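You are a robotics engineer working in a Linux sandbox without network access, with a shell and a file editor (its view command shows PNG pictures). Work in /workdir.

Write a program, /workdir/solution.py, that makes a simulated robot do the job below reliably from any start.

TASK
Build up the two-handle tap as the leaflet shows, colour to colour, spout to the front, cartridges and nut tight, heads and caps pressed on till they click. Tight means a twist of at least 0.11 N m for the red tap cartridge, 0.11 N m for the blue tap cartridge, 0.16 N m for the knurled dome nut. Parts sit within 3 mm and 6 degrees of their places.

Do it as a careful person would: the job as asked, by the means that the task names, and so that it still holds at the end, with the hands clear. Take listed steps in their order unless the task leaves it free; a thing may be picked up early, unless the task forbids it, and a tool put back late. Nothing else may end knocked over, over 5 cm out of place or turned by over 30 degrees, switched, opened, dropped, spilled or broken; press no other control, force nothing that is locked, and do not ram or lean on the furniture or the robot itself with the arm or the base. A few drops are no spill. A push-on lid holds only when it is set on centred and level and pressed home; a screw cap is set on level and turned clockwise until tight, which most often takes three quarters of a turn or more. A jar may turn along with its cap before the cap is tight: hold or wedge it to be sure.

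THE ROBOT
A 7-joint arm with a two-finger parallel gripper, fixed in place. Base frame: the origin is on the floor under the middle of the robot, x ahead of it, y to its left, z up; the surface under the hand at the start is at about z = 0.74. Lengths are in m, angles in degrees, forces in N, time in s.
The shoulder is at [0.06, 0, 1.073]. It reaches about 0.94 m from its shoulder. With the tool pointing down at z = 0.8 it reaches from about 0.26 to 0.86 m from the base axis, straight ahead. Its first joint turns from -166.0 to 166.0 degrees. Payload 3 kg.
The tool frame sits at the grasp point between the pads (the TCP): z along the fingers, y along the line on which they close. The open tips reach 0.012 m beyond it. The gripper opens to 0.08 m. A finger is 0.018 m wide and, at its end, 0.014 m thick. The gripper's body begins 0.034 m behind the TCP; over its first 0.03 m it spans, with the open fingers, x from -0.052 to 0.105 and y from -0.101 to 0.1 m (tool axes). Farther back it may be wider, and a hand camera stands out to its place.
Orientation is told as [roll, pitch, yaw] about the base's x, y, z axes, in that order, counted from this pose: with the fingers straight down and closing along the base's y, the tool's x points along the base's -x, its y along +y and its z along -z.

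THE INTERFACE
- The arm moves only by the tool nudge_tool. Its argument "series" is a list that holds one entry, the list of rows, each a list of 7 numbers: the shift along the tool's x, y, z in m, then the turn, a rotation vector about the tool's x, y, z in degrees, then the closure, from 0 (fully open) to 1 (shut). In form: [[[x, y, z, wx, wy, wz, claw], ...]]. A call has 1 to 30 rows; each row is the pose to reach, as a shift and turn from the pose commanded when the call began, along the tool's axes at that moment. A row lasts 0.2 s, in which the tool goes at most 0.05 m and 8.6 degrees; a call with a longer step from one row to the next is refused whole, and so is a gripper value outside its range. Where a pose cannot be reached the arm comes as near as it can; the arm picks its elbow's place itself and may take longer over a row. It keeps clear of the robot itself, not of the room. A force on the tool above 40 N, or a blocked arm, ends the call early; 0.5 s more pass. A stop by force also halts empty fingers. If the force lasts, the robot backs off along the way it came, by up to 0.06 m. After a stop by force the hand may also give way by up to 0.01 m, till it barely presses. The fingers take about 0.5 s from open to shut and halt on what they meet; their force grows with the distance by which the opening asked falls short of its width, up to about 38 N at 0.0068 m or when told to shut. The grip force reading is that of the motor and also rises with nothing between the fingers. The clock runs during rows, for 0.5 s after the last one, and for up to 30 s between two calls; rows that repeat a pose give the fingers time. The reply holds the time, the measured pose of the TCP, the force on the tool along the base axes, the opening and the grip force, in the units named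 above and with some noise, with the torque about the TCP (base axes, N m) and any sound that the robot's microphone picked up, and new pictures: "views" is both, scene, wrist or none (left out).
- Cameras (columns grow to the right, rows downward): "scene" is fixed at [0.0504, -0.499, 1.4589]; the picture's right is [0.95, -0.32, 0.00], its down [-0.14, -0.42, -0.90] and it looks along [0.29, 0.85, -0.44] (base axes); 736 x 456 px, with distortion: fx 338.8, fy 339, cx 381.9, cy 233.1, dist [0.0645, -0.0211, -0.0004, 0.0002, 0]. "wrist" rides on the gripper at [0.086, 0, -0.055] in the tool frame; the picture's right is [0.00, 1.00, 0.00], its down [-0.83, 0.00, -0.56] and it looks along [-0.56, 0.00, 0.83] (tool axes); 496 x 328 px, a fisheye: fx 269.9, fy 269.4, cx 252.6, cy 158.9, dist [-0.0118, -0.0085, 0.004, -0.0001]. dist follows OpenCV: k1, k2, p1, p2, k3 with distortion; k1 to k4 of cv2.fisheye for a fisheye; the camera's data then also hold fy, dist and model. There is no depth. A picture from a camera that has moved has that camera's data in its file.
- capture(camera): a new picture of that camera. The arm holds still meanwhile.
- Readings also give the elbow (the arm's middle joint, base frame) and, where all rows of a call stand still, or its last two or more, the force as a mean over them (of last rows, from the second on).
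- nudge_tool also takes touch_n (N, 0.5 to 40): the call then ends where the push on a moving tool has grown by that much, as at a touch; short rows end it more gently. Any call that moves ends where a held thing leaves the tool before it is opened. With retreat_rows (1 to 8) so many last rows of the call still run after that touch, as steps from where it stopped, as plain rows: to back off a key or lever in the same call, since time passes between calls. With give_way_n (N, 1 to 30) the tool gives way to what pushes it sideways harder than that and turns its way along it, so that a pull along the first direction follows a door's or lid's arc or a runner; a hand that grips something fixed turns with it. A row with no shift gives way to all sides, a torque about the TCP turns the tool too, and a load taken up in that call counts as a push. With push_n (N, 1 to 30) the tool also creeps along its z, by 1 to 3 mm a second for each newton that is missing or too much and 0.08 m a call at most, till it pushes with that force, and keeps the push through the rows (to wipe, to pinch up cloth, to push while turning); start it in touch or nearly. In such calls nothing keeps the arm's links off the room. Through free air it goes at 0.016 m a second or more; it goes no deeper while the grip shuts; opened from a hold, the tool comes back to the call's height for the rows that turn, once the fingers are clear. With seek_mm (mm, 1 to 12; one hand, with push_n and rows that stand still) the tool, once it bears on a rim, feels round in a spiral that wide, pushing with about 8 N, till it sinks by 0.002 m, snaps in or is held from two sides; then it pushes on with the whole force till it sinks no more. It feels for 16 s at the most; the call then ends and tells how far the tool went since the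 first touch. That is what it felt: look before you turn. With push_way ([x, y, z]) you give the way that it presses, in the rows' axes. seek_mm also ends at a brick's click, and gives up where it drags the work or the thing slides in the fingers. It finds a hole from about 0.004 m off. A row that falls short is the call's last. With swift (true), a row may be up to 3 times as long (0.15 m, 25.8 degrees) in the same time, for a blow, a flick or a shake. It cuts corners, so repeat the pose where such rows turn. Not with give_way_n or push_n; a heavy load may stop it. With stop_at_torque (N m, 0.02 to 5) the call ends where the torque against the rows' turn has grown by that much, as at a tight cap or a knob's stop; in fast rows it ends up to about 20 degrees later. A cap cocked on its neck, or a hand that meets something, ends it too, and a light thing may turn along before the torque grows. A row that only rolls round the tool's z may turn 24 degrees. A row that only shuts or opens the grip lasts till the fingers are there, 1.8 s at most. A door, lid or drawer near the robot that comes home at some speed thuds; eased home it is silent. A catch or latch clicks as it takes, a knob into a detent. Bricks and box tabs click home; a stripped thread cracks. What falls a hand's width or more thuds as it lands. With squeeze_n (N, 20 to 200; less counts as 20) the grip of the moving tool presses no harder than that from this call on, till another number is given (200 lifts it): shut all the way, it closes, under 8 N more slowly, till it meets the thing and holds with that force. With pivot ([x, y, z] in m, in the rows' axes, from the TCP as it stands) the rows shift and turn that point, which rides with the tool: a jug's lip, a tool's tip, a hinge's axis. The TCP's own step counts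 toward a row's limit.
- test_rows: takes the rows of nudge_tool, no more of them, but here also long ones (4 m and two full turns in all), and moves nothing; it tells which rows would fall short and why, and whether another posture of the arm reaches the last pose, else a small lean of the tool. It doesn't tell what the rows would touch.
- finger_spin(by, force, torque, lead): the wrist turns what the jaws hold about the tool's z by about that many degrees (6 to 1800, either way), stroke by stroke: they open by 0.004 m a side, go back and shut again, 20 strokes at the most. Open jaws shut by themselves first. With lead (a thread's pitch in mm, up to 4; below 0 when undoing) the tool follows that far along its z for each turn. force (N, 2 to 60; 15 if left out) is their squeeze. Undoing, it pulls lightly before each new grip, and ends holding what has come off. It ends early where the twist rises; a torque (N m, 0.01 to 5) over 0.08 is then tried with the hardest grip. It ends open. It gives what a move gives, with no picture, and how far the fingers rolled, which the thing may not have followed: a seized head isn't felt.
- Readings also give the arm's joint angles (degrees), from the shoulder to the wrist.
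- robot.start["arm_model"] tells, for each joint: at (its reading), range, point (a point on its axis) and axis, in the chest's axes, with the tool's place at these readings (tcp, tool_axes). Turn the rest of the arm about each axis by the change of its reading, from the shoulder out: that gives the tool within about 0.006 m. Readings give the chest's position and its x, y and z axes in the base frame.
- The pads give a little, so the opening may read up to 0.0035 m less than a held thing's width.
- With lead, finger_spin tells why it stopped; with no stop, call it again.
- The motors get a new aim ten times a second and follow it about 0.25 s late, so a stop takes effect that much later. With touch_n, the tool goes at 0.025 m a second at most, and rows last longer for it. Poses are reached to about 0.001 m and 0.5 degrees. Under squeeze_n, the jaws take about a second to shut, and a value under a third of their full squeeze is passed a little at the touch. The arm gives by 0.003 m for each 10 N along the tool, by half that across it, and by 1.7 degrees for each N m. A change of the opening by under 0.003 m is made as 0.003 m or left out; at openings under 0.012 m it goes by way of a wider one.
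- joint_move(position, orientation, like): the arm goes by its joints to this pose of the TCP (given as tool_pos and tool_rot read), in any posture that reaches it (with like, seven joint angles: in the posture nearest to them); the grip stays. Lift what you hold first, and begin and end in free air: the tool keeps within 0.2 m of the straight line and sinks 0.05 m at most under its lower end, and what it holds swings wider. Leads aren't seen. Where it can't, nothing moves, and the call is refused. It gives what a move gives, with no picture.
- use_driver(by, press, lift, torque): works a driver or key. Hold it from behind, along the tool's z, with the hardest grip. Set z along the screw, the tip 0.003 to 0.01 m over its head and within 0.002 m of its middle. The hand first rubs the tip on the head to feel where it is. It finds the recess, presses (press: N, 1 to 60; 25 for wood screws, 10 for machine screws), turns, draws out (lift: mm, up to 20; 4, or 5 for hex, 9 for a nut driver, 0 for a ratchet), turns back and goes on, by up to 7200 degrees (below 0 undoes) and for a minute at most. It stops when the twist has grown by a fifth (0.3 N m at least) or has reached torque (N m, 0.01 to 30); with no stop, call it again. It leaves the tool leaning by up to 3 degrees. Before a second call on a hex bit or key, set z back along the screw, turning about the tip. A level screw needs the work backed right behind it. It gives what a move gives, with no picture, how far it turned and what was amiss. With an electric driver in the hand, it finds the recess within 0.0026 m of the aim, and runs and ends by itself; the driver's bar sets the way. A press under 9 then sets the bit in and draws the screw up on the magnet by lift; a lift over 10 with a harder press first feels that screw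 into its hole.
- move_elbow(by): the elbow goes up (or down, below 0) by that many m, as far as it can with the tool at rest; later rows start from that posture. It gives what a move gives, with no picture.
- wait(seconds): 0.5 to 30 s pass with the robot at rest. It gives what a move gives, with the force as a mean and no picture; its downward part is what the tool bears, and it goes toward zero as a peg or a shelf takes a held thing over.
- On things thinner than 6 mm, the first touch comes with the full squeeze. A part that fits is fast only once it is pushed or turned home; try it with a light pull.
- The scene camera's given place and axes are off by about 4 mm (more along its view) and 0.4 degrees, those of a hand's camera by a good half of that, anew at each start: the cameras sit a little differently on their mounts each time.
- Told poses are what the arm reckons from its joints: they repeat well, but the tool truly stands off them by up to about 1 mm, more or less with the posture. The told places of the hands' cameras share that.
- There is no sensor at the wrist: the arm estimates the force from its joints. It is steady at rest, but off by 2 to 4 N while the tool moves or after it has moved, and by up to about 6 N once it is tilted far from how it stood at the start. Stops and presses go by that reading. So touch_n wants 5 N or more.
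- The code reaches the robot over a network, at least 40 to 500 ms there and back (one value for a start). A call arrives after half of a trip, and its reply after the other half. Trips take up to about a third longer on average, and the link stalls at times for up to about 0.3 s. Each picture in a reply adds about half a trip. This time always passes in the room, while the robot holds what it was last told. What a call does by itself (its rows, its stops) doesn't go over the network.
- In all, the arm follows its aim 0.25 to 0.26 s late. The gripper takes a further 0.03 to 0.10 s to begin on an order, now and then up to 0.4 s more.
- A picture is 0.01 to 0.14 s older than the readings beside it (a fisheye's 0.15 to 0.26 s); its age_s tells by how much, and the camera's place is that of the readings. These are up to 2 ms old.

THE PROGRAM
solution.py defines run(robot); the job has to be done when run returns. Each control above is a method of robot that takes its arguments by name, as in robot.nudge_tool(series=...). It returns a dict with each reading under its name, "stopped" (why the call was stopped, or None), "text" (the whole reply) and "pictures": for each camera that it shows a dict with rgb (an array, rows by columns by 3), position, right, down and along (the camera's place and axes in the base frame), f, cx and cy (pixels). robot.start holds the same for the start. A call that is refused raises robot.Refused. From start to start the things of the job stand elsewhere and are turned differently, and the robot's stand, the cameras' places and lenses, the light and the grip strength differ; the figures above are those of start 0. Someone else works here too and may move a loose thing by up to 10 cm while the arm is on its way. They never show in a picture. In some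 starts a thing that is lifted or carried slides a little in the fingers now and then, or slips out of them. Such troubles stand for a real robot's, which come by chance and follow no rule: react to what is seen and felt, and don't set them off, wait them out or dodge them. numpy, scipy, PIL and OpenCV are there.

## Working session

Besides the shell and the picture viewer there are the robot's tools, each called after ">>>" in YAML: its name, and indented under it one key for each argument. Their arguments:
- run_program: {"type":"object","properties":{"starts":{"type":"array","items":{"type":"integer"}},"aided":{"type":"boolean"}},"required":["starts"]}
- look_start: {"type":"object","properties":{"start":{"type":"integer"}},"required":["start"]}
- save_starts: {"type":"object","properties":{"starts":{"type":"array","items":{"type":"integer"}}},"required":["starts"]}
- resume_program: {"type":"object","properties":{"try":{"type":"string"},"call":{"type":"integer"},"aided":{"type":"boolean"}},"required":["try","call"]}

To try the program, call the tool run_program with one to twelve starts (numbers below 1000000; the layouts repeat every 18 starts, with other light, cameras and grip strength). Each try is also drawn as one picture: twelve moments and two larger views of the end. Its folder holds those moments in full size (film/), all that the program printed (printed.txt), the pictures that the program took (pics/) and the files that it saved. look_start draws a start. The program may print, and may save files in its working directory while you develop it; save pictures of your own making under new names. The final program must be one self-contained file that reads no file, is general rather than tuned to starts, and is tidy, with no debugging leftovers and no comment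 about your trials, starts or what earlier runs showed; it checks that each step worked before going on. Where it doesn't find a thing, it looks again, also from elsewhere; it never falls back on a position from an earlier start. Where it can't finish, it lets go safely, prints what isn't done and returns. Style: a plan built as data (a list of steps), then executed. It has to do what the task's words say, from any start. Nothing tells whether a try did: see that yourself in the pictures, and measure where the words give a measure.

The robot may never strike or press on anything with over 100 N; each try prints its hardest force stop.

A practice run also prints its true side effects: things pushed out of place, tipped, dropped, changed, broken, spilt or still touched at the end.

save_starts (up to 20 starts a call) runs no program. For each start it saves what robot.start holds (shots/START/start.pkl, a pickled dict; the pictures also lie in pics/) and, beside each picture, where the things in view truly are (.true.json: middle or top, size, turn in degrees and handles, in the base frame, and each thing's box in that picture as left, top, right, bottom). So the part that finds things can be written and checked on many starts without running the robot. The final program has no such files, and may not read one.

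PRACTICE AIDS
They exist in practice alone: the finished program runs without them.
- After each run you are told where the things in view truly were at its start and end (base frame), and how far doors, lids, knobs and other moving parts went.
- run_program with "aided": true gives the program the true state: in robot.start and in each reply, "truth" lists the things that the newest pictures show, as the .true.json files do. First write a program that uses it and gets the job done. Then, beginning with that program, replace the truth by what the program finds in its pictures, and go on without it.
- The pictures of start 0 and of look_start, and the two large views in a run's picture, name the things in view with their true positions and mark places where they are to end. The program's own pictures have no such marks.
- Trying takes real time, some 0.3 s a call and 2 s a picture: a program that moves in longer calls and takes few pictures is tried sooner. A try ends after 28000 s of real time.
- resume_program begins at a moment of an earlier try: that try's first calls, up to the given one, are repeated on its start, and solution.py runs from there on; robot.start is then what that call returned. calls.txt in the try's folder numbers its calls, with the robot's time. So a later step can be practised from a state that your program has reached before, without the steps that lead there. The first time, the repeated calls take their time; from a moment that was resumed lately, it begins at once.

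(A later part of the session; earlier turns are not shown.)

```bash
cd /workdir; ls; wc -l src/*; cat dev/mk.sh; ls dev runs | head -150
```

```text
data
dev
old
pics
runs
shots
solution.py
src
start0
   86 src/10_head.py
  138 src/20_view.py
  194 src/30_fit.py
  114 src/35_parts.py
  156 src/40_arm.py
   71 src/50_tap.py
  184 src/55_find.py
  119 src/60_scene.py
  192 src/65_grips.py
  221 src/70_builder.py
  285 src/80_plan.py
 1760 total
#!/bin/bash
# usage: mk.sh upto extra files...
cd /workdir; up=$1; shift
: > solution.py
for f in src/*.py; do b=$(basename $f); if [[ ! "${b:0:2}" > "$up" ]]; then cat $f >> solution.py; fi; done
for f in "$@"; do echo >> solution.py; cat $f >> solution.py; done
python -c "import ast;ast.parse(open('solution.py').read())" && wc -l solution.py
dev:
_res.py
_state.py
a.png
b.png
ba0.py
base0.py
corr.npy
corr0.npy
corr6.npy
corr8.npy
dv.py
e1.py
e1h.py
e2.py
e3.py
e4.py
e5.py
e6.py
findtap0.py
findtap1.py
g1.py
g2.py
g3.py
g4.py
grid.py
hook.py
m.png
m0.png
m2.png
m9.png
mk.sh
mkdata.py
mont.py
n1.py
n2.py
n3.py
n4.py
o1.txt
o2.txt
p1.py
p2.py
p3.py
p4.py
p5.py
p6.py
p7.py
q1.py
rec.py
res.sh
s1.py
scene_a.png
scene_b.png
scene_c.png
state.py
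sub.py
t1.py
t2.py
t3.py
t4.py
t5.py
tap8.pkl
tomo.py
tr.sh
v1.py
vis0.py
vol.png
wrist_a.png
wrist_b.png
x0.py
z1.py
z2.py
z3.py
z4.py
z5.py
z6.py

runs:
002_start8
003_start8
004_start8
005_start8
006_start8
007_start0
007_start6
007_start8
008_start9
009_start9
010_start9
011_start9
012_start9
013_start9
014_start0
014_start11
015_start1
015_start2
015_start3
015_start4
015_start5
015_start6
015_start7
015_start8
016_start10
016_start12
016_start13
016_start14
016_start15
016_start16
016_start17
016_start9
017_start3
018_start3
019_start3
020_start9
021_start9
022_start9
023_start9
024_start9
025_start9
026_start9
027_start9
028_start9
029_start9
030_start16
030_start4
030_start8
031_start8
032_start8
033_start4
034_start4
035_start11
035_start4
035_start5
035_start8
036_start0
036_start1
036_start2
036_start3
037_start0
038_start0
039_start0
039_start1
039_start16
039_start8
```

```bash
cd /workdir; cat src/10_head* src/20_view* src/30_fit*
```

```text
"""Builds up the two-handle tap as its leaflet shows.

The robot finds the tap, calibrates its hand camera on it, maps the loose parts and then works
through PLAN. Lengths are in m and angles in degrees; the shapes of the parts are given in mm.
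"""
import contextlib
import functools
import heapq
import itertools
from collections import namedtuple

import cv2
import numpy as np
from scipy.spatial import cKDTree
from scipy.spatial.transform import Rotation

MM = 0.001
X, Y, Z = np.eye(3)


def unit(v):
    v = np.asarray(v, float)
    return v / (np.linalg.norm(v, axis=-1, keepdims=True) + 1e-12)


def turn(axis, degrees):
    return Rotation.from_rotvec(unit(axis) * degrees, degrees=True).as_matrix()


def twist(vector):
    """Rotation matrix of a rotation vector in radians."""
    return cv2.Rodrigues(np.asarray(vector, float))[0]


def angle_between(a, b):
    return np.degrees(np.arccos(np.clip(np.dot(unit(a), unit(b)), -1, 1)))


def swing(a, b):
    """The shortest rotation that takes direction a to direction b."""
    axis = np.cross(a, b)
    if np.linalg.norm(axis) < 1e-9:
        axis = np.cross(a, X if abs(unit(a)[0]) < 0.9 else Y)
    return turn(axis, angle_between(a, b))


def heading(v):
    return np.degrees(np.arctan2(v[1], v[0]))


def wrap(degrees):
    return (degrees + 180) % 360 - 180


class Pose:
    """A place p and axes R."""

    def __init__(self, p=(0, 0, 0), R=np.eye(3)):
        self.p, self.R = np.array(p, float), np.array(R, float)

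    def __matmul__(self, other):
        return Pose(self.at(other.p), self.R @ other.R)

    def at(self, points):
        return np.asarray(points) @ self.R.T + self.p

    def local(self, points):
        return (np.asarray(points) - self.p) @ self.R

    def inverse(self):
        return Pose(-self.p @ self.R, self.R.T)

    def shifted(self, by):
        return Pose(self.p + by, self.R)

    def raised(self, by):
        return self.shifted(Z * by)

    def turned(self, R, about=None):
        about = self.p if about is None else about
        return Pose(about + R @ (self.p - about), R @ self.R)

    @property
    def axis(self):
        return self.R[:, 2]


# ---------------------------------------------------------------- pictures

def ramp(x, zero, one):
    return np.clip((x - zero) / (one - zero), 0, 1)


def sample(image, px):
    """Bilinear samples of an image at an array of pixel places; zero outside it."""
    flat = np.asarray(px, np.float32).reshape(-1, 2)
    rows = np.full((-(-len(flat) // 1024) * 1024, 2), -9, np.float32)
    rows[:len(flat)] = flat
    out = cv2.remap(image, rows.reshape(-1, 1024, 2), None, cv2.INTER_LINEAR)
    return out.reshape(len(rows), -1)[:len(flat)].reshape(px.shape[:-1] + image.shape[2:])


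def finger_hulls(width):
    """Corner points of the convex pieces of both fingers, in the tool frame."""
    levels = [(0.0115, 0.0, 0.0145), (-0.0055, 0.0, 0.0145), (-0.0055, 0.007, 0.015),
              (-0.021, 0.015, 0.027), (-0.04, 0.012, 0.027)]
    return [np.array([[x, side * (width / 2 + y), z] for z, *ys in pair for y in ys
                      for x in (-0.0095, 0.0095)])
            for side in (-1, 1) for pair in (levels[0:2], levels[2:4], levels[3:5])]


class Camera:
    """What is learnt about a camera: its true pose in its told frame and how it shows the table."""

    def __init__(self, mount=Pose(), table_tint=(-0.1, 0.04)):
        self.mount, self.table_tint = mount, table_tint


class View:
    """A picture with its camera, and the tool pose and opening where it comes from the hand."""

    def __init__(self, picture, camera=Camera(), tool=None, width=0.08):
        self.picture, self.rgb, self.camera, self.tool, self.width = picture, picture["rgb"], camera, tool, width
        u, _, vt = np.linalg.svd(np.array([picture[k] for k in ("right", "down", "along")]).T)
        self.told = Pose(picture["position"], u @ vt)
        self.pose = self.told @ camera.mount
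        self.focal = np.array([picture["f"], picture.get("fy", picture["f"])])
        self.centre = np.array([picture["cx"], picture["cy"]])
        self.fisheye = picture.get("model") == "fisheye"
        k = list(picture.get("dist", [0] * 5))
        self.lens = k[:4] if self.fisheye else [k[0], k[1], k[4], 0]
        self.cache = {}

    def through(self, camera):
        return View(self.picture, camera, self.tool, self.width)

    def stretch(self, t):
        k, t2 = self.lens, t * t
        return 1 + t2 * (k[0] + t2 * (k[1] + t2 * (k[2] + t2 * k[3])))

    def project(self, points, pose=None):
        q = (pose or self.pose).local(points)
        r = np.hypot(q[..., 0], q[..., 1]) + 1e-12
        t = np.arctan2(r, q[..., 2])
        t = np.minimum(t, 1.7) if self.fisheye else np.tan(np.minimum(t, 1.02))
        return q[..., :2] * (t * self.stretch(t) / r)[..., None] * self.focal + self.centre

    def ray(self, px):
        m = (np.asarray(px, float) - self.centre) / self.focal
        t = bent = np.linalg.norm(m, axis=-1, keepdims=True) + 1e-12
        for _ in range(6):
            t = bent / self.stretch(t)
        t = t if self.fisheye else np.arctan(t)
        return np.concatenate([m / bent * np.sin(t), np.cos(t)], -1) @ self.pose.R.T

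    def on_level(self, px, z):
        d = self.ray(px)
        return self.pose.p + d * (z - self.pose.p[2]) / np.minimum(d[..., 2:], -1e-6)

    def layer(self, name):
        """A map over the picture: 'free' (not the hand), 'tone' (for edges), 'tint' or a colour."""
        if name not in self.cache:
            make = {"free": self.free_map, "tone": self.tone_map, "tint": self.tint_map}.get(name, self.colour_maps)
            self.cache.update(make())
        return self.cache[name]

    def read(self, name, points):
        return sample(self.layer(name), self.project(points))

    def free_map(self):
        free = np.ones(self.rgb.shape[:2], np.uint8)
        if self.tool is not None:
            body = np.array([[x, y, -0.033] for y in np.linspace(-0.1, 0.1, 21) for x in (-0.02, 0.02)])
            pieces = finger_hulls(self.width) + [body[i:i + 4] for i in range(0, 40, 2)]
            for piece in pieces:
                px = self.project(self.tool.at(piece)).round().astype(np.int32)
                cv2.fillConvexPoly(free, cv2.convexHull(px), 0)
            free[self.rgb.max(2) == 0] = 0
        free = cv2.erode(free, np.ones((5, 5), np.uint8), borderValue=0)
        return {"free": free.astype(np.float32)}

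    def tone_map(self):
        r, g, b = np.log(cv2.GaussianBlur(self.rgb.astype(np.float32), (0, 0), 0.6) + 25).transpose(2, 0, 1)
        return {"tone": np.dstack([0.3 * r + 0.5 * g + 0.2 * b, 1.3 * (r - b), 1.0 * (2 * g - r - b)])}

    def tint_map(self):
        """Warmth, greenness and brightness; the first two hardly change with shade."""
        r, g, b = np.log(cv2.GaussianBlur(self.rgb.astype(np.float32), (0, 0), 0.7) + 8).transpose(2, 0, 1)
        return {"tint": np.dstack([r - b, 2 * g - r - b, (r + g + b) / 3])}

    def colour_maps(self):
        warm, green, bright = (self.layer("tint") - [*self.camera.table_tint, 0]).transpose(2, 0, 1)
        maps = {"table": ramp(np.hypot(warm, green), 0.2, 0.09),
                "grey": ramp(warm, 0.08, 0.2) * ramp(warm, 0.58, 0.44) * ramp(abs(green), 0.3, 0.15),
                "wood": ramp(warm, 0.42, 0.56) * ramp(warm, 1.25, 1.0) * ramp(abs(green - 0.1), 0.28, 0.16),
                "brass": ramp(warm, 0.9, 1.2) * ramp(green, 0.25, 0.45),
                "red": ramp(warm, 0.4, 0.7) * ramp(green, -0.2, -0.5),
                "blue": ramp(warm, -0.18, -0.4) * ramp(green, -0.2, -0.1),
                "dark": ramp(bright - np.percentile(bright, 70), -0.45, -0.8) * ramp(abs(warm - 0.15), 0.5, 0.3)}
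        return {name: m.astype(np.float32) for name, m in maps.items()}

    def blobs(self, name, least=3):
        """Pixel centres of the patches of one colour."""
        mask = self.layer(name) * self.layer("free") > 0.5
        _, _, stats, centres = cv2.connectedComponentsWithStats(mask.astype(np.uint8))
        return centres[1:][stats[1:, cv2.CC_STAT_AREA] >= least]

    def edge_profiles(self, points, tangents, reach):
        """Edge strength across the projected model edges, in half-pixel steps.

        Returns the pixel places, their normals, the strengths and which points can be seen.
        """
        px = self.project(points)
        along = unit(self.project(points + 1e-4 * tangents) - px)
        normal = along[:, ::-1] * [1, -1]
        steps = np.arange(-reach - 1, reach + 1.01, 0.5)
        line = px[:, None] + steps[:, None] * normal[:, None]
        tone = sum(sample(self.layer("tone"), line + k * along[:, None]) for k in (-1, 0, 1)) / 3
        free = sample(self.layer("free"), line)
        strength = np.linalg.norm(tone[:, 4:] - tone[:, :-4], axis=-1)
        strength *= (free[:, 4:] > 0.99) & (free[:, :-4] > 0.99)
        middle = len(steps) // 2
        return px, normal, strength, free[:, middle - 3:middle + 4].min(1) > 0.99


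# ---------------------------------------------------------------- shapes and their fit to pictures

def ring(radius, z, count):
    t = np.linspace(0, 2 * np.pi, count, endpoint=False)
    return np.stack([radius * np.cos(t), radius * np.sin(t), z + 0 * t], 1)


def line(a, b, spacing):
    return np.linspace(a, b, 2 + int(np.linalg.norm(np.subtract(b, a)) / spacing))


class Lathe:
    """A turned solid. profile is a closed polygon of (radius, height); rims and walls are the
    corners and sides of it, by number, that show as edges; marks are further painted circles."""

    GRID = 0.25 * MM

    def __init__(self, profile, rims, walls, marks=(), at=(0, 0, 0)):
        self.profile, self.at = np.array(profile) * MM, np.array(at) * MM
        self.circles = [self.profile[i] for i in rims] + [np.array(m) * MM for m in marks]
        self.walls = [self.profile[[i, (i + 1) % len(profile)]] for i in walls]
        self.radius, self.height = self.profile.max(0)
        cells = (self.profile / self.GRID).round().astype(np.int32)
        solid = np.zeros(cells.max(0)[::-1] + 3, np.uint8)
        cv2.fillPoly(solid, [cells], 1)
        self.solid = cv2.erode(solid, np.ones((3, 3), np.uint8)).astype(bool)

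    def holds(self, points):
        q = points - self.at
        r = np.minimum(np.hypot(q[..., 0], q[..., 1]) / self.GRID + 0.5, self.solid.shape[1] - 1)
        z = np.clip(q[..., 2] / self.GRID + 0.5, -1, self.solid.shape[0] - 1)
        return self.solid[np.floor(z).astype(int), r.astype(int)]

    def outline(self, eye):
        """Points and tangents of all edges for an eye at this place, hidden ones included."""
        eye, points, tangents = eye - self.at, [], []
        for r, z in self.circles:
            points.append(ring(r, z, max(16, int(2 * np.pi * r / (1.8 * MM)))))
            tangents.append(np.cross(Z, points[-1]) / r)
        for (r0, z0), (r1, z1) in self.walls:
            cosine = (r0 + (eye[2] - z0) * (r1 - r0) / (z1 - z0)) / (np.hypot(*eye[:2]) + 1e-9)
            if abs(cosine) >= 1:
                continue
            count = max(1, int(np.hypot(r1 - r0, z1 - z0) / (1.5 * MM)))
            for t in np.arctan2(eye[1], eye[0]) + np.array([-1, 1]) * np.arccos(cosine):
                a, b = (np.array([r * np.cos(t), r * np.sin(t), z]) for r, z in ((r0, z0), (r1, z1)))
                points.append(a + (b - a) * ((np.arange(count) + 0.5) / count)[:, None])
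                tangents.append(np.tile(unit(b - a), (count, 1)))
        return np.concatenate(points) + self.at, np.concatenate(tangents)

    def skin(self):
        rings = np.concatenate([line(a, b, 6 * MM)[:-1] for a, b in zip(self.profile, np.roll(self.profile, -1, 0))])
        return np.concatenate([ring(r, z, 1 + int(2 * np.pi * r / (5 * MM))) for r, z in rings]) + self.at


class Dome(Lathe):
    """A chrome dome on a drum. Its side mirrors the table, so its one clear edge is the mirrored horizon."""

    def __init__(self, radius, drum, rise):
        t = np.linspace(0, np.pi / 2, 5)
        super().__init__([(0, 0), (radius, 0), *zip(radius * np.cos(t), drum + rise * np.sin(t))], [], [])
        self.drum, self.rise = drum * MM, rise * MM

    def outline(self, eye):
        out, points = ring(1, 0, 48), self.drum * Z
        for _ in range(2):
            sight = unit(eye - points)
            slope = np.arctan2(sight[..., 2], np.sum(sight * out, -1))[:, None] / 2
            t = np.arctan2(self.rise * np.sin(slope), 0.84 * self.radius * np.cos(slope))
            points = out * self.radius * (0.13 + 0.84 * np.cos(t)) + Z * (self.drum + self.rise * np.sin(t))
        return points, unit(np.roll(points, -1, 0) - np.roll(points, 1, 0))

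    def holds(self, points):
        return super().holds(points + 2 * MM * Z)


class Box:
    """A block between two corners; one without height is a painted patch."""

    def __init__(self, low, high, spacing=5):
        self.low, self.high, self.spacing = np.array(low) * MM, np.array(high) * MM, spacing * MM
        corners = np.unique(list(itertools.product(*zip(self.low, self.high))), axis=0)
        edges = [line(a, b, 0.6 * self.spacing)[1:-1] for a, b in itertools.combinations(corners, 2)
                 if np.sum(a != b) == 1 and np.linalg.norm(b - a) > 1.5 * self.spacing]
        self.points = np.concatenate(edges)
        self.tangents = np.concatenate([np.tile(unit(edge[-1] - edge[0]), (len(edge), 1)) for edge in edges])

    def holds(self, points):
        return np.all((points > self.low + 0.2 * MM) & (points < self.high - 0.2 * MM), -1)

    def outline(self, eye):
        return self.points, self.tangents

    def skin(self):
        points = np.array(list(itertools.product(*(line(a, b, self.spacing) for a, b in zip(self.low, self.high)))))
        return points[~self.holds(points) & ((points[:, 2] > self.low[2]) | (self.high[2] == self.low[2]))]


class Tube:
    """A round tube along a line of points."""

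    def __init__(self, path, radius):
        path, self.radius = np.array(path) * MM, radius * MM
        self.segments = list(zip(path[:-1], path[1:]))

    def holds(self, points):
        inside = np.zeros(points.shape[:-1], bool)
        for a, b in self.segments:
            t = np.clip((points - a) @ (b - a) / np.sum((b - a) ** 2), 0, 1)
            inside |= np.linalg.norm(points - a - t[..., None] * (b - a), axis=-1) < self.radius - 0.4 * MM
        return inside

    def outline(self, eye):
        points, tangents = [], []
        for a, b in self.segments:
            count = max(1, int(np.linalg.norm(b - a) / (2 * MM)))
            middle = a + (b - a) * ((np.arange(count) + 0.5) / count)[:, None]
            aside = self.radius * unit(np.cross(b - a, eye - middle))
            points += [middle + aside, middle - aside]
            tangents.append(np.tile(unit(b - a), (2 * count, 1)))
        return np.concatenate(points), np.concatenate(tangents)

    def skin(self):
        return np.concatenate([at + ring(self.radius, 0, 10) @ swing(Z, b - a).T
                               for a, b in self.segments for at in line(a, b, 6 * MM)])


class Shape:
    """A rigid thing made of pieces that may hide each other."""

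    STEPS = np.geomspace(0.8, 70, 26)[:, None] * MM

    def __init__(self, *pieces):
        self.pieces = pieces
        self.skin = np.concatenate([piece.skin() for piece in pieces])

    def edges(self, view, pose):
        """Points and tangents, in the shape's own frame, of the edges that the view can show."""
        eye = pose.local(view.pose.p)
        points, tangents = map(np.concatenate, zip(*(piece.outline(eye) for piece in self.pieces)))
        sight = unit(eye - points)
        rays = points[:, None] + sight[:, None] * self.STEPS
        seen = ~np.any([piece.holds(rays).any(1) for piece in self.pieces], 0)
        seen &= np.abs(np.sum(sight * tangents, 1)) < 0.97
        return points[seen], tangents[seen]


def edge_worth(strength):
    """From 0 for picture grain to 1 for a clear edge."""
    return strength ** 2 / (strength ** 2 + 0.16 ** 2)


def agreement(shape, pose, view):
    """How well the shape's edges show in the view (0 to 1), and the share of them that is in sight."""
    points, tangents = shape.edges(view, pose)
    _, _, strength, seen = view.edge_profiles(pose.at(points), tangents @ pose.R.T, 3)
    if seen.sum() < 8:
        return 0.0, 0.0
    worth = edge_worth(strength[seen])
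    on, off = worth[:, 5:8].max(1), np.minimum(worth[:, :2].max(1), worth[:, -2:].max(1))
    return float(np.mean(on - 0.5 * off)), float(seen.mean())


def fit(shape, views, place, spread, reaches=(4, 3, 2, 1.5, 1.5)):
    """Parameters x with which the shape at place(x, view) lies best on the pictures' edges.

    spread is the size that each parameter is expected to have; reaches are the widths, in
    pixels, in which edges are looked for, round by round.
    """
    spread = np.asarray(spread, float)
    x = np.zeros(len(spread))
    for reach in reaches:
        slopes, gaps, weights = [], [], []
        for view in views:
            pose = place(x, view)
            points, tangents = shape.edges(view, pose)
            px, normal, strength, seen = view.edge_profiles(pose.at(points), tangents @ pose.R.T, reach + 0.5)
            offsets = np.linspace(-reach - 0.5, reach + 0.5, strength.shape[1])
            left, mid, right = strength[:, :-2], strength[:, 1:-1], strength[:, 2:]
            merit = (mid >= left) * (mid > right) * edge_worth(mid / 2) * np.exp(-(offsets[1:-1] / reach) ** 2)
            pick = np.arange(len(px)), merit.argmax(1)
            bend = np.minimum(left[pick] - 2 * mid[pick] + right[pick], -1e-6)
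            gaps.append(offsets[1:-1][pick[1]] + np.clip(0.25 * (left[pick] - right[pick]) / bend, -0.25, 0.25))
            weights.append(edge_worth(mid[pick]) * (merit[pick] > 0) * seen)
            moved = [view.project(place(x + 0.01 * step, view).at(points)) for step in np.diag(spread)]
            slopes.append(np.stack([np.sum((m - px) * normal, 1) * 100 for m in moved], 1))
        slope, gap, weight = map(np.concatenate, (slopes, gaps, weights))
        step = np.zeros(len(x))
        for _ in range(5):
            w = weight / (1 + ((gap - slope @ step) / (0.33 * reach)) ** 2)
            step = np.linalg.solve(slope.T * w @ slope + np.eye(len(x)), slope.T @ (w * gap) - x / spread)
        x = x + step * spread
    return x
```

```bash
cd /workdir; cat src/35_parts* src/40_arm* src/50_tap*
```

```text
# ---------------------------------------------------------------- the tap and its parts

TABLE = 0.74


def sleeve(inner, outer, height):
    return [(inner, 0), (outer, 0), (outer, height), (inner, height)]


BOSSES = [Lathe(sleeve(10, 15.7, 14.8), [1, 2, 3], [1], at=(u, 0, 44)) for u in (-90, 90)]
POST = Lathe([(0, 0), (10.7, 0), (10.7, 47.9), (9.3, 49.2), (5.5, 49.2), (5.5, 61.6), (4.7, 62.4), (0, 62.4)],
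             [1, 2, 6], [1], at=(0, 0, 44))
MARKS = [Box((u - 18.3, -42.4, 18), (u + 18.3, -31.6, 18)) for u in (-90, 90)]
TAP = Shape(*BOSSES, POST, *MARKS)
TAP_BODY = Shape(*BOSSES, POST, Box((-140, -45, 0), (140, 45, 18)), Box((-118, -29, 18), (118, 29, 44)))


def patch(xs, ys, z):
    return np.array(list(itertools.product(xs, ys, [z])), float)


def stack(*points):
    return np.concatenate(points)


def sheath(path, radius):
    """Points round a line of points."""
    return stack(*(p + ring(radius, 0, 6) @ swing(Z, q - p).T for p, q in zip(path[:-1], path[1:])))


def lying(yaws, pitch=0, roll=0, low=0, high=0):
    """Ways to rest: axes, and the lowest and highest place of the origin."""
    return [(turn(Z, yaw) @ turn(Y, pitch) @ turn(X, roll), low * MM, max(low, high) * MM) for yaw in yaws]


UPRIGHT = lying([0])
SLIDING, TURNING, TUMBLING = np.array([[1, 1, 0, 0, 0, 0], [1, 1, 0, 0, 0, 1], [1, 1, 1, 1, 1, 1]])


class Kind:
    """A kind of loose thing, and how it is told in pictures.

    probes are (colour, weight, points in mm); the very first point is the one searched for.
    freedom tells which shifts and turns of its pose are open.
    """

    def __init__(self, name, count, shape, probes, rests=UPRIGHT, freedom=SLIDING):
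        self.name, self.count, self.shape, self.rests, self.freedom = name, count, shape, rests, freedom
        self.probes = [(colour, weight, np.array(points, float) * MM) for colour, weight, points in probes]
        low, high = shape.skin.min(0), shape.skin.max(0)
        self.middle, self.size = (low + high) / 2, np.linalg.norm(high - low) / 2
        self.changes = np.diag(np.repeat([3 * MM, 3 * MM / self.size], 3))[np.flatnonzero(freedom)]
        self.round = len(shape.pieces) == 1 and isinstance(shape.pieces[0], Lathe)
        self.ends = np.array([0 * Z, high[2] * Z] if self.round else [low, high])


BASE_RING = Kind(
    "base ring", 2, Shape(Lathe([(16.1, 0), (25, 0), (25, 6.5), (22.5, 8), (16.1, 8)], [0, 1, 2, 4], [1])),
    [("grey", 1, ring(20, 8, 16)), ("table", 0.5, ring(8, 4, 6)), ("grey", -0.5, ring(31, 6, 12))])
GLIDE_RING = Kind(
    "glide ring", 2, Shape(Lathe(sleeve(11.3, 18, 5), [0, 1, 2, 3], [1])),
    [("grey", 1, ring(14.6, 4, 12)), ("table", 0.5, ring(4, 4, 4)), ("grey", -0.5, ring(23, 4, 12))])
SHROUD = Kind(
    "shroud", 2, Shape(Lathe([(19, 0), (20.5, 0), (20, 18), (18, 25), (13.2, 32), (7.8, 32), (7.8, 28)], [1, 4, 5], [1, 2, 3])),
    [("grey", 1, ring(11, 32, 12)), ("dark", 0.5, ring(3, 32, 4)), ("grey", -0.5, ring(25, 28, 12))])
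NUT = Kind(
    "dome nut", 1, Shape(Dome(18, 15.5, 7.5)),
    [("grey", 1.5, stack(ring(3, 20, 3), ring(11, 20, 9))), ("dark", -0.5, ring(3, 24, 4)), ("grey", -0.5, ring(22, 20, 12))])
HEAD_SHAPE = Shape(Lathe([(0, 0), (22, 0), (22, 25), (19, 28), (8.8, 28), (8.8, 21), (0, 21)], [1, 3, 4], [1],
                         marks=[(22, 15.3), (22, 23.3)]))
CAP_SHAPE = Shape(Lathe([(0, 0), (7.6, 0), (7.6, 6.6), (11, 6.6), (11, 12.8), (6, 14.2), (0, 14.5)], [1, 3, 4], [1, 3]))
CARTRIDGE_SHAPE = Shape(Lathe([(0, 0), (9.3, 0), (9.3, 13.5), (12, 13.5), (12, 16), (10.3, 16), (10.3, 29.5), (7.1, 29.5),
                               (7.1, 40), (4, 40), (4, 53.5), (0, 53.5)], [1, 3, 4, 7, 8, 10], [1, 5, 7, 9]))
HEAD, CAP, CARTRIDGE = {}, {}, {}
for hue, other in (("red", "blue"), ("blue", "red")):
    HEAD[hue] = Kind(f"{hue} head", 1, HEAD_SHAPE, [
        ("grey", 1.3, stack(ring(17, 28, 12), ring(4, 28, 3))), ("grey", -0.5, ring(28, 28, 12)),
        (hue, 1, ring(22, 20, 16)), (other, -1, ring(22, 20, 16))])
    CAP[hue] = Kind(f"{hue} cap", 1, CAP_SHAPE, [
        (hue, 1.5, stack(ring(2, 12, 2), ring(7, 12, 8))), (hue, -1, ring(16, 12, 12))])
    CARTRIDGE[hue] = Kind(f"{hue} cartridge", 1, CARTRIDGE_SHAPE, [
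        ("brass", 1, line((0, 0, 20), (0, 0, 14), 3)), (hue, 1.5, line((0, 0, 33), (0, 0, 37), 3)),
        (other, -1.5, line((0, 0, 33), (0, 0, 37), 3)), ("brass", 0.3, line((0, 0, 46), (0, 0, 51), 3)),
        ("brass", -0.5, stack(ring(17, 20, 6), ring(13, 40, 6)))],
        lying([0], low=3) + lying(range(0, 360, 10), 102, low=14.6), TURNING)

SPOUT_PATH = np.array([(18, 0, 19), (40, 0, 19), (136, 0, 68), (160.3, 0, 68), (167.5, 0, 53.5), (167.5, 0, 47)])
SPOUT = Kind(
    "spout", 1, Shape(Lathe(sleeve(11.5, 18, 39), [0, 1, 2, 3], [1]), Tube(SPOUT_PATH, 8.5),
                      Lathe(sleeve(0, 10.2, 18), [1], [1], at=(167.5, 0, 29))),
    [("grey", 1.1, stack([(88, 0, 43.5)], line(*SPOUT_PATH[1:3], 12), SPOUT_PATH[3:], [(28, 0, 19)])),
     ("grey", 0.4, stack(ring(14, 36, 8), ring(8, 20, 3))),
     ("grey", -0.7, sheath(line(*SPOUT_PATH[1:3], 25), 18))],
    [rest for way in ((0, 0, 14), (12, 0, 4), (17, 0, 18), (14, 25, 8, 20), (14, -25, 8, 20), (2, 80, 12, 24), (2, -80, 12, 24))
     for rest in lying(range(0, 360, 6), *way)], TUMBLING)
BLOCK = Kind(
    "valve block", 1, Shape(Box((-50, -28, 0), (50, 28, 16))),
    [("wood", 1.5, stack(patch([0], [0], 16), patch([-44, -15, 15, 44], [-22, 22], 16))),
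     ("wood", -1, stack(patch([-40, 0, 40], [-37, 37], 16), patch([-59, 59], [-20, 0, 20], 16)))],
    lying(range(0, 180, 6)), TURNING)
REST = Kind(
    "spout rest", 1, Shape(Box((-30, -77, 0), (30, 106, 14)), Box((-22, -106, 0), (22, -77, 46)),
                           Lathe(sleeve(0, 9.5, 18), [2], [1], at=(0, 82, 14))),
    [("wood", 1.5, stack(patch([-23, 23], range(0, 101, 33), 12), patch([-23, 23], [-35, -70], 12), patch([-15, 15], [-85, -100], 44))),
     ("wood", -1, stack(patch([-39, 39], range(-100, 101, 40), 12), patch([-20, 20], [115], 12)))],
    lying(range(0, 360, 5)), TURNING)
LEAFLET = Kind(
    "leaflet", 1, Shape(Box((-210, 0, 0), (210, 328, 0), spacing=10)),
    [("table", 1, patch([-190, -160, 160, 190], [-4], 6)), ("table", 1, patch([-222, 222], [0, 15], 0)),
     ("table", -1, patch(range(-200, 201, 50), [12], 0)), ("table", -1, patch([-200, 200], [12, 30, 60], 0))],
    lying(range(-20, 21, 2), roll=54), TURNING)
KINDS = [BLOCK, REST, SPOUT, BASE_RING, GLIDE_RING, SHROUD, NUT, *CARTRIDGE.values(), *HEAD.values(), *CAP.values()]


# ---------------------------------------------------------------- the arm

DOWN = np.diag([-1.0, 1.0, -1.0])
SHOULDER = np.array([0.06, 0.0, 1.073])
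OPEN = 0.08
TOUCH, SQUEEZE = 8, 22
CAMERA, CAMERA_LOOK = np.array([0.086, 0, -0.055]), unit([-0.56, 0, 0.83])


def hand(yaw, pitch=0.0, roll=0.0):
    """Tool axes. The camera looks along the heading yaw; a pitch below 0 lifts its look."""
    return Rotation.from_euler("xyz", [roll, pitch, yaw], degrees=True).as_matrix() @ DOWN


def rotation_vector(R):
    return Rotation.from_matrix(R).as_rotvec()


def dot(a, b):
    return np.sum(a * b, -1)


def yaw_of(p, R):
    """The yaw of tool poses, counted on through the range of the last joint, and that range's middle."""
    middle = np.degrees(np.arctan2(p[..., 1], p[..., 0] - SHOULDER[0])) + 45
    yaw = np.degrees(np.arctan2(-R[..., 1, 0] - R[..., 0, 1], R[..., 1, 1] - R[..., 0, 0]))
    return middle + wrap(yaw - middle), middle


def lean_and_spin(tool):
    """The tool's axes as a lean from straight down and a yaw."""
    return rotation_vector(swing(-Z, tool.axis)), yaw_of(tool.p, tool.R)[0]


def between(a, b, step, spin):
    """Poses from a (left out) to b, at most step and spin apart."""
    (lean_a, yaw_a), (lean_b, yaw_b) = lean_and_spin(a), lean_and_spin(b)
    degrees = np.hypot(np.degrees(np.linalg.norm(lean_b - lean_a)), yaw_b - yaw_a) * (1 + 0.2 * np.linalg.norm(lean_a + lean_b))
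    count = int(max(1, np.ceil(np.linalg.norm(b.p - a.p) / step), np.ceil(degrees / spin)))
    return [Pose(a.p + (b.p - a.p) * t, twist(lean_a + (lean_b - lean_a) * t) @ hand(yaw_a + (yaw_b - yaw_a) * t))
            for t in np.arange(1, count + 1) / count]


def wrist_centre(p, R):
    """Where the forearm ends when it leans toward the shoulder."""
    axis = R[..., 2]
    flange = p - 0.207 * axis
    home = SHOULDER - flange
    return flange + 0.088 * unit(home - dot(home, axis)[..., None] * axis)


def strain(p, R):
    """How awkward tool poses are for the arm: 0 at ease, infinite out of reach."""
    upper, fore, axis = 0.3266, 0.3928, R[..., 2]
    wrist = wrist_centre(p, R) - SHOULDER
    span = np.linalg.norm(wrist, axis=-1)
    dip = (np.arcsin(-wrist[..., 2] / span) + np.radians(12.1)
           + np.arccos(np.clip((span ** 2 + fore ** 2 - upper ** 2) / (2 * span * fore), -1, 1)))
    under = -unit(wrist * [1, 1, 0]) * np.sin(dip)[..., None] - Z * np.cos(dip)[..., None]
    bend = np.degrees(np.arcsin(np.clip(dot(axis, under), -1, 1)))
    lean = np.degrees(np.arccos(np.clip(-axis[..., 2], -1, 1)))
    yaw, middle = yaw_of(p, R)
    cost = (lean / 25 + 2 * ramp(lean, 50, 72) + ((yaw - middle + 20) / 130) ** 2 + 2 * ramp(bend, 5, -30)
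            + 0.6 * ramp(abs(span - 0.456), 0.225, 0.257))
    able = (span > 0.2) & (span < 0.713) & (abs(yaw - middle) < 140) & (bend > -30) & (lean < 72)
    return np.where(able, cost, np.inf)


def reachable(tool):
    return strain(tool.p, tool.R) < np.inf


def viewpoint(target, yaw, pitch, distance):
    """The tool pose from which the hand's camera looks at the target."""
    R = hand(yaw, pitch)
    return Pose(target - R @ (CAMERA + distance * CAMERA_LOOK), R)


class Arm:
    """The robot's controls, in terms of poses in the base frame.

    tool is the measured pose and aim the commanded one, which rows start from.
    """

    def __init__(self, robot):
        self.robot, self.opening, self.camera, self.snaps = robot, OPEN, Camera(), 0
        self.read(robot.start)

    def read(self, reply, aim=None):
        roll, pitch, yaw = reply["tool_rot"]
        self.tool = Pose(reply["tool_pos"], hand(yaw, pitch, roll))
        self.width, self.force = reply["gripper_width"], np.array(reply["wrist_force"])
        self.torque, self.text, self.pictures = np.array(reply["wrist_torque"]), reply["text"], reply.get("pictures")
        self.joints = reply["joint angles"]
        self.stopped = reply["stopped"] or ("out of reach" if "out of reach" in self.text else None)
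        self.snaps += any(word in str(reply.get("heard")) for word in ("snap", "click"))
        self.aim = aim if aim and not self.stopped else self.tool

    def rows(self, poses):
        steps = [self.aim.inverse() @ pose for pose in poses]
        claw = float(np.clip(1 - self.opening / OPEN, 0, 1))
        return [[*s.p.tolist(), *np.degrees(rotation_vector(s.R)).tolist(), claw] for s in steps]

    def follow(self, poses, **options):
        """Runs through the poses, a row each; false where a call was stopped."""
        for i in range(0, len(poses), 30):
            part = poses[i:i + 30]
            self.read(self.robot.nudge_tool(series=[self.rows(part)], **options), part[-1])
            if self.stopped:
                return False
        return True

    def can(self, *poses):
        """Whether the joints allow the way through the poses."""
        way = [pose for a, b in zip((self.aim,) + poses, poses) for pose in between(a, b, 0.3, 50)]
        try:
            return "fall short" not in self.robot.test_rows(series=[self.rows(way)])["text"]
        except self.robot.Refused:
            return False

    def trust(self, share):
        """In free air the measured pose tells where the commanded one has drifted to."""
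        off = self.aim.inverse() @ self.tool
        self.aim = self.aim @ Pose(share * off.p, twist(share * rotation_vector(off.R)))

    def move(self, *poses, step=0.04, spin=8.0, **options):
        """Goes in straight lines through the poses."""
        way = []
        for a, b in zip((self.aim,) + poses, poses):
            way += way[-1:] + between(a, b, step, spin)
        done = self.follow(way, **options)
        self.trust(0.4)
        return done

    def settle(self, pose, within=0.45 * MM):
        """Steps up and back until the joints' friction leaves the tool straight over the pose."""
        for _ in range(3):
            if np.linalg.norm((self.tool.p - pose.p)[:2]) < within or self.stopped:
                break
            self.follow([pose.raised(1.5 * MM), pose, pose], touch_n=TOUCH)
            self.trust(0.6)

    def grip(self, opening, **options):
        self.opening = min(opening, OPEN)
        self.follow([self.aim], **options)

    def push(self, force, rows=8, **options):
        """Presses straight down."""
        self.follow([self.aim] * rows, push_n=force, push_way=(-self.aim.R[2]).tolist(), **options)
        self.aim = self.tool

    def look(self):
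        self.follow([self.aim], views="wrist")
        return View(self.pictures["wrist"], self.camera, self.tool, self.width)


# ---------------------------------------------------------------- finding the tap

def tap_colour_spots():
    """(colour, weight, points in the tap's frame) by which the bare tap is known."""
    turns = np.arange(4) * np.pi / 2
    spots = [("brass", 1.0, [(u + 12 * np.cos(t), 12 * np.sin(t), z) for t in turns for z in (49, 57)])
             for u in (-90, 90)]
    spots += [("brass", 1.5, [(a, a, z) for a in (-4, 4) for z in (54, 69, 84, 99)]),
              ("red", 1.0, [(-90 + u, -37, 18) for u in (-12, 0, 12)]),
              ("blue", 0.7, [(90 + u, -37, 18) for u in (-12, 0, 12)]),
              ("dark", 1.0, [(u, -43, 18) for u in (-130, -50, -20, 20, 50, 130)]
               + [(u, v, 18) for u in (-133, 133) for v in (-20, 20)])]
    return [(colour, weight, np.array(points) * MM) for colour, weight, points in spots]


def guess_tap(views):
    """Rough poses of the tap from its colours, each with its merit, the best first."""
    spots = tap_colour_spots()
    maps = [{colour: cv2.GaussianBlur(cv2.dilate(view.layer(colour), np.ones((3, 3))), (0, 0), 1)
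             for colour, _, _ in spots} for view in views]

    def merit(tries):
        c, s = np.cos(tries[:, 2:]), np.sin(tries[:, 2:])
        total = np.zeros((len(views), len(tries)))
        for colour, weight, points in spots:
            u, v, z = points.T
            places = np.stack([tries[:, :1] + c * u - s * v, tries[:, 1:2] + s * u + c * v, TABLE + z + 0 * c], -1)
            for i, view in enumerate(views):
                total[i] += weight * sample(maps[i][colour], view.project(places)).mean(1)
        return (total.max(0) + total.sum(0)) / 2

    seeds = np.concatenate([view.on_level(view.blobs("brass"), TABLE + 0.05) for view in views])
    tries = np.array([(x - u * np.cos(t), y - u * np.sin(t), t) for x, y, _ in seeds if np.hypot(x, y) < 1.1
                      for u in (-0.09, 0.09) for t in np.radians(np.arange(0, 360, 4))])
    if not len(tries):
        return []
    tries = tries[np.argsort(-merit(tries))[:20]]
    moves = np.array(list(itertools.product((-1, 0, 1), repeat=3))) * [MM, MM, 0.01]
    for size in (8, 4, 4, 2, 2, 1, 1):
        near = tries[:, None] + size * moves
        tries = near[np.arange(len(near)), merit(near.reshape(-1, 3)).reshape(len(near), -1).argmax(1)]
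    found = []
    for worth, (x, y, t) in sorted(zip(merit(tries), tries.tolist()), reverse=True):
        pose = Pose([x, y, TABLE], turn(Z, np.degrees(t)))
        if all(np.linalg.norm(pose.at(0.1 * X) - other.at(0.1 * X)) > 0.04 for _, other in found):
            found.append((worth, pose))
    return found


def calibrate(views, guess):
    """The tap's pose and the hand's camera, from views of the tap, and the worst agreement."""
    def mount_of(x):
        return Pose(x[4:7], twist(x[7:10]))

    def tap_of(x):
        return guess.turned(twist(x[3] * Z)).shifted(x[:3])

    def place(x, view):
        return view.pose @ (view.told @ mount_of(x)).inverse() @ tap_of(x)

    spread = [0.005, 0.005, 0.001, 0.02, 0.003, 0.003, 0.004, 0.005, 0.005, 0.005]
    results = []
    for reaches in ((10, 7, 5, 3, 2, 1.5, 1.5, 1.5), (5, 5, 4, 3, 2, 1.5, 1.5, 1.5)):
        x = fit(TAP, views, place, spread, reaches)
        results.append((min(agreement(TAP, place(x, view), view)[0] for view in views), x))
    worst, x = max(results, key=lambda result: result[0])
    before = tap_of(x).at(np.array(list(itertools.product(np.arange(-0.2, 0.2, 0.01), np.arange(-0.2, -0.06, 0.01), [0]))))
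    tints = np.concatenate([view.read("tint", before)[view.read("free", before) > 0.99] for view in views])
    return tap_of(x), Camera(mount_of(x), np.median(tints, 0)[:2]), worst
```

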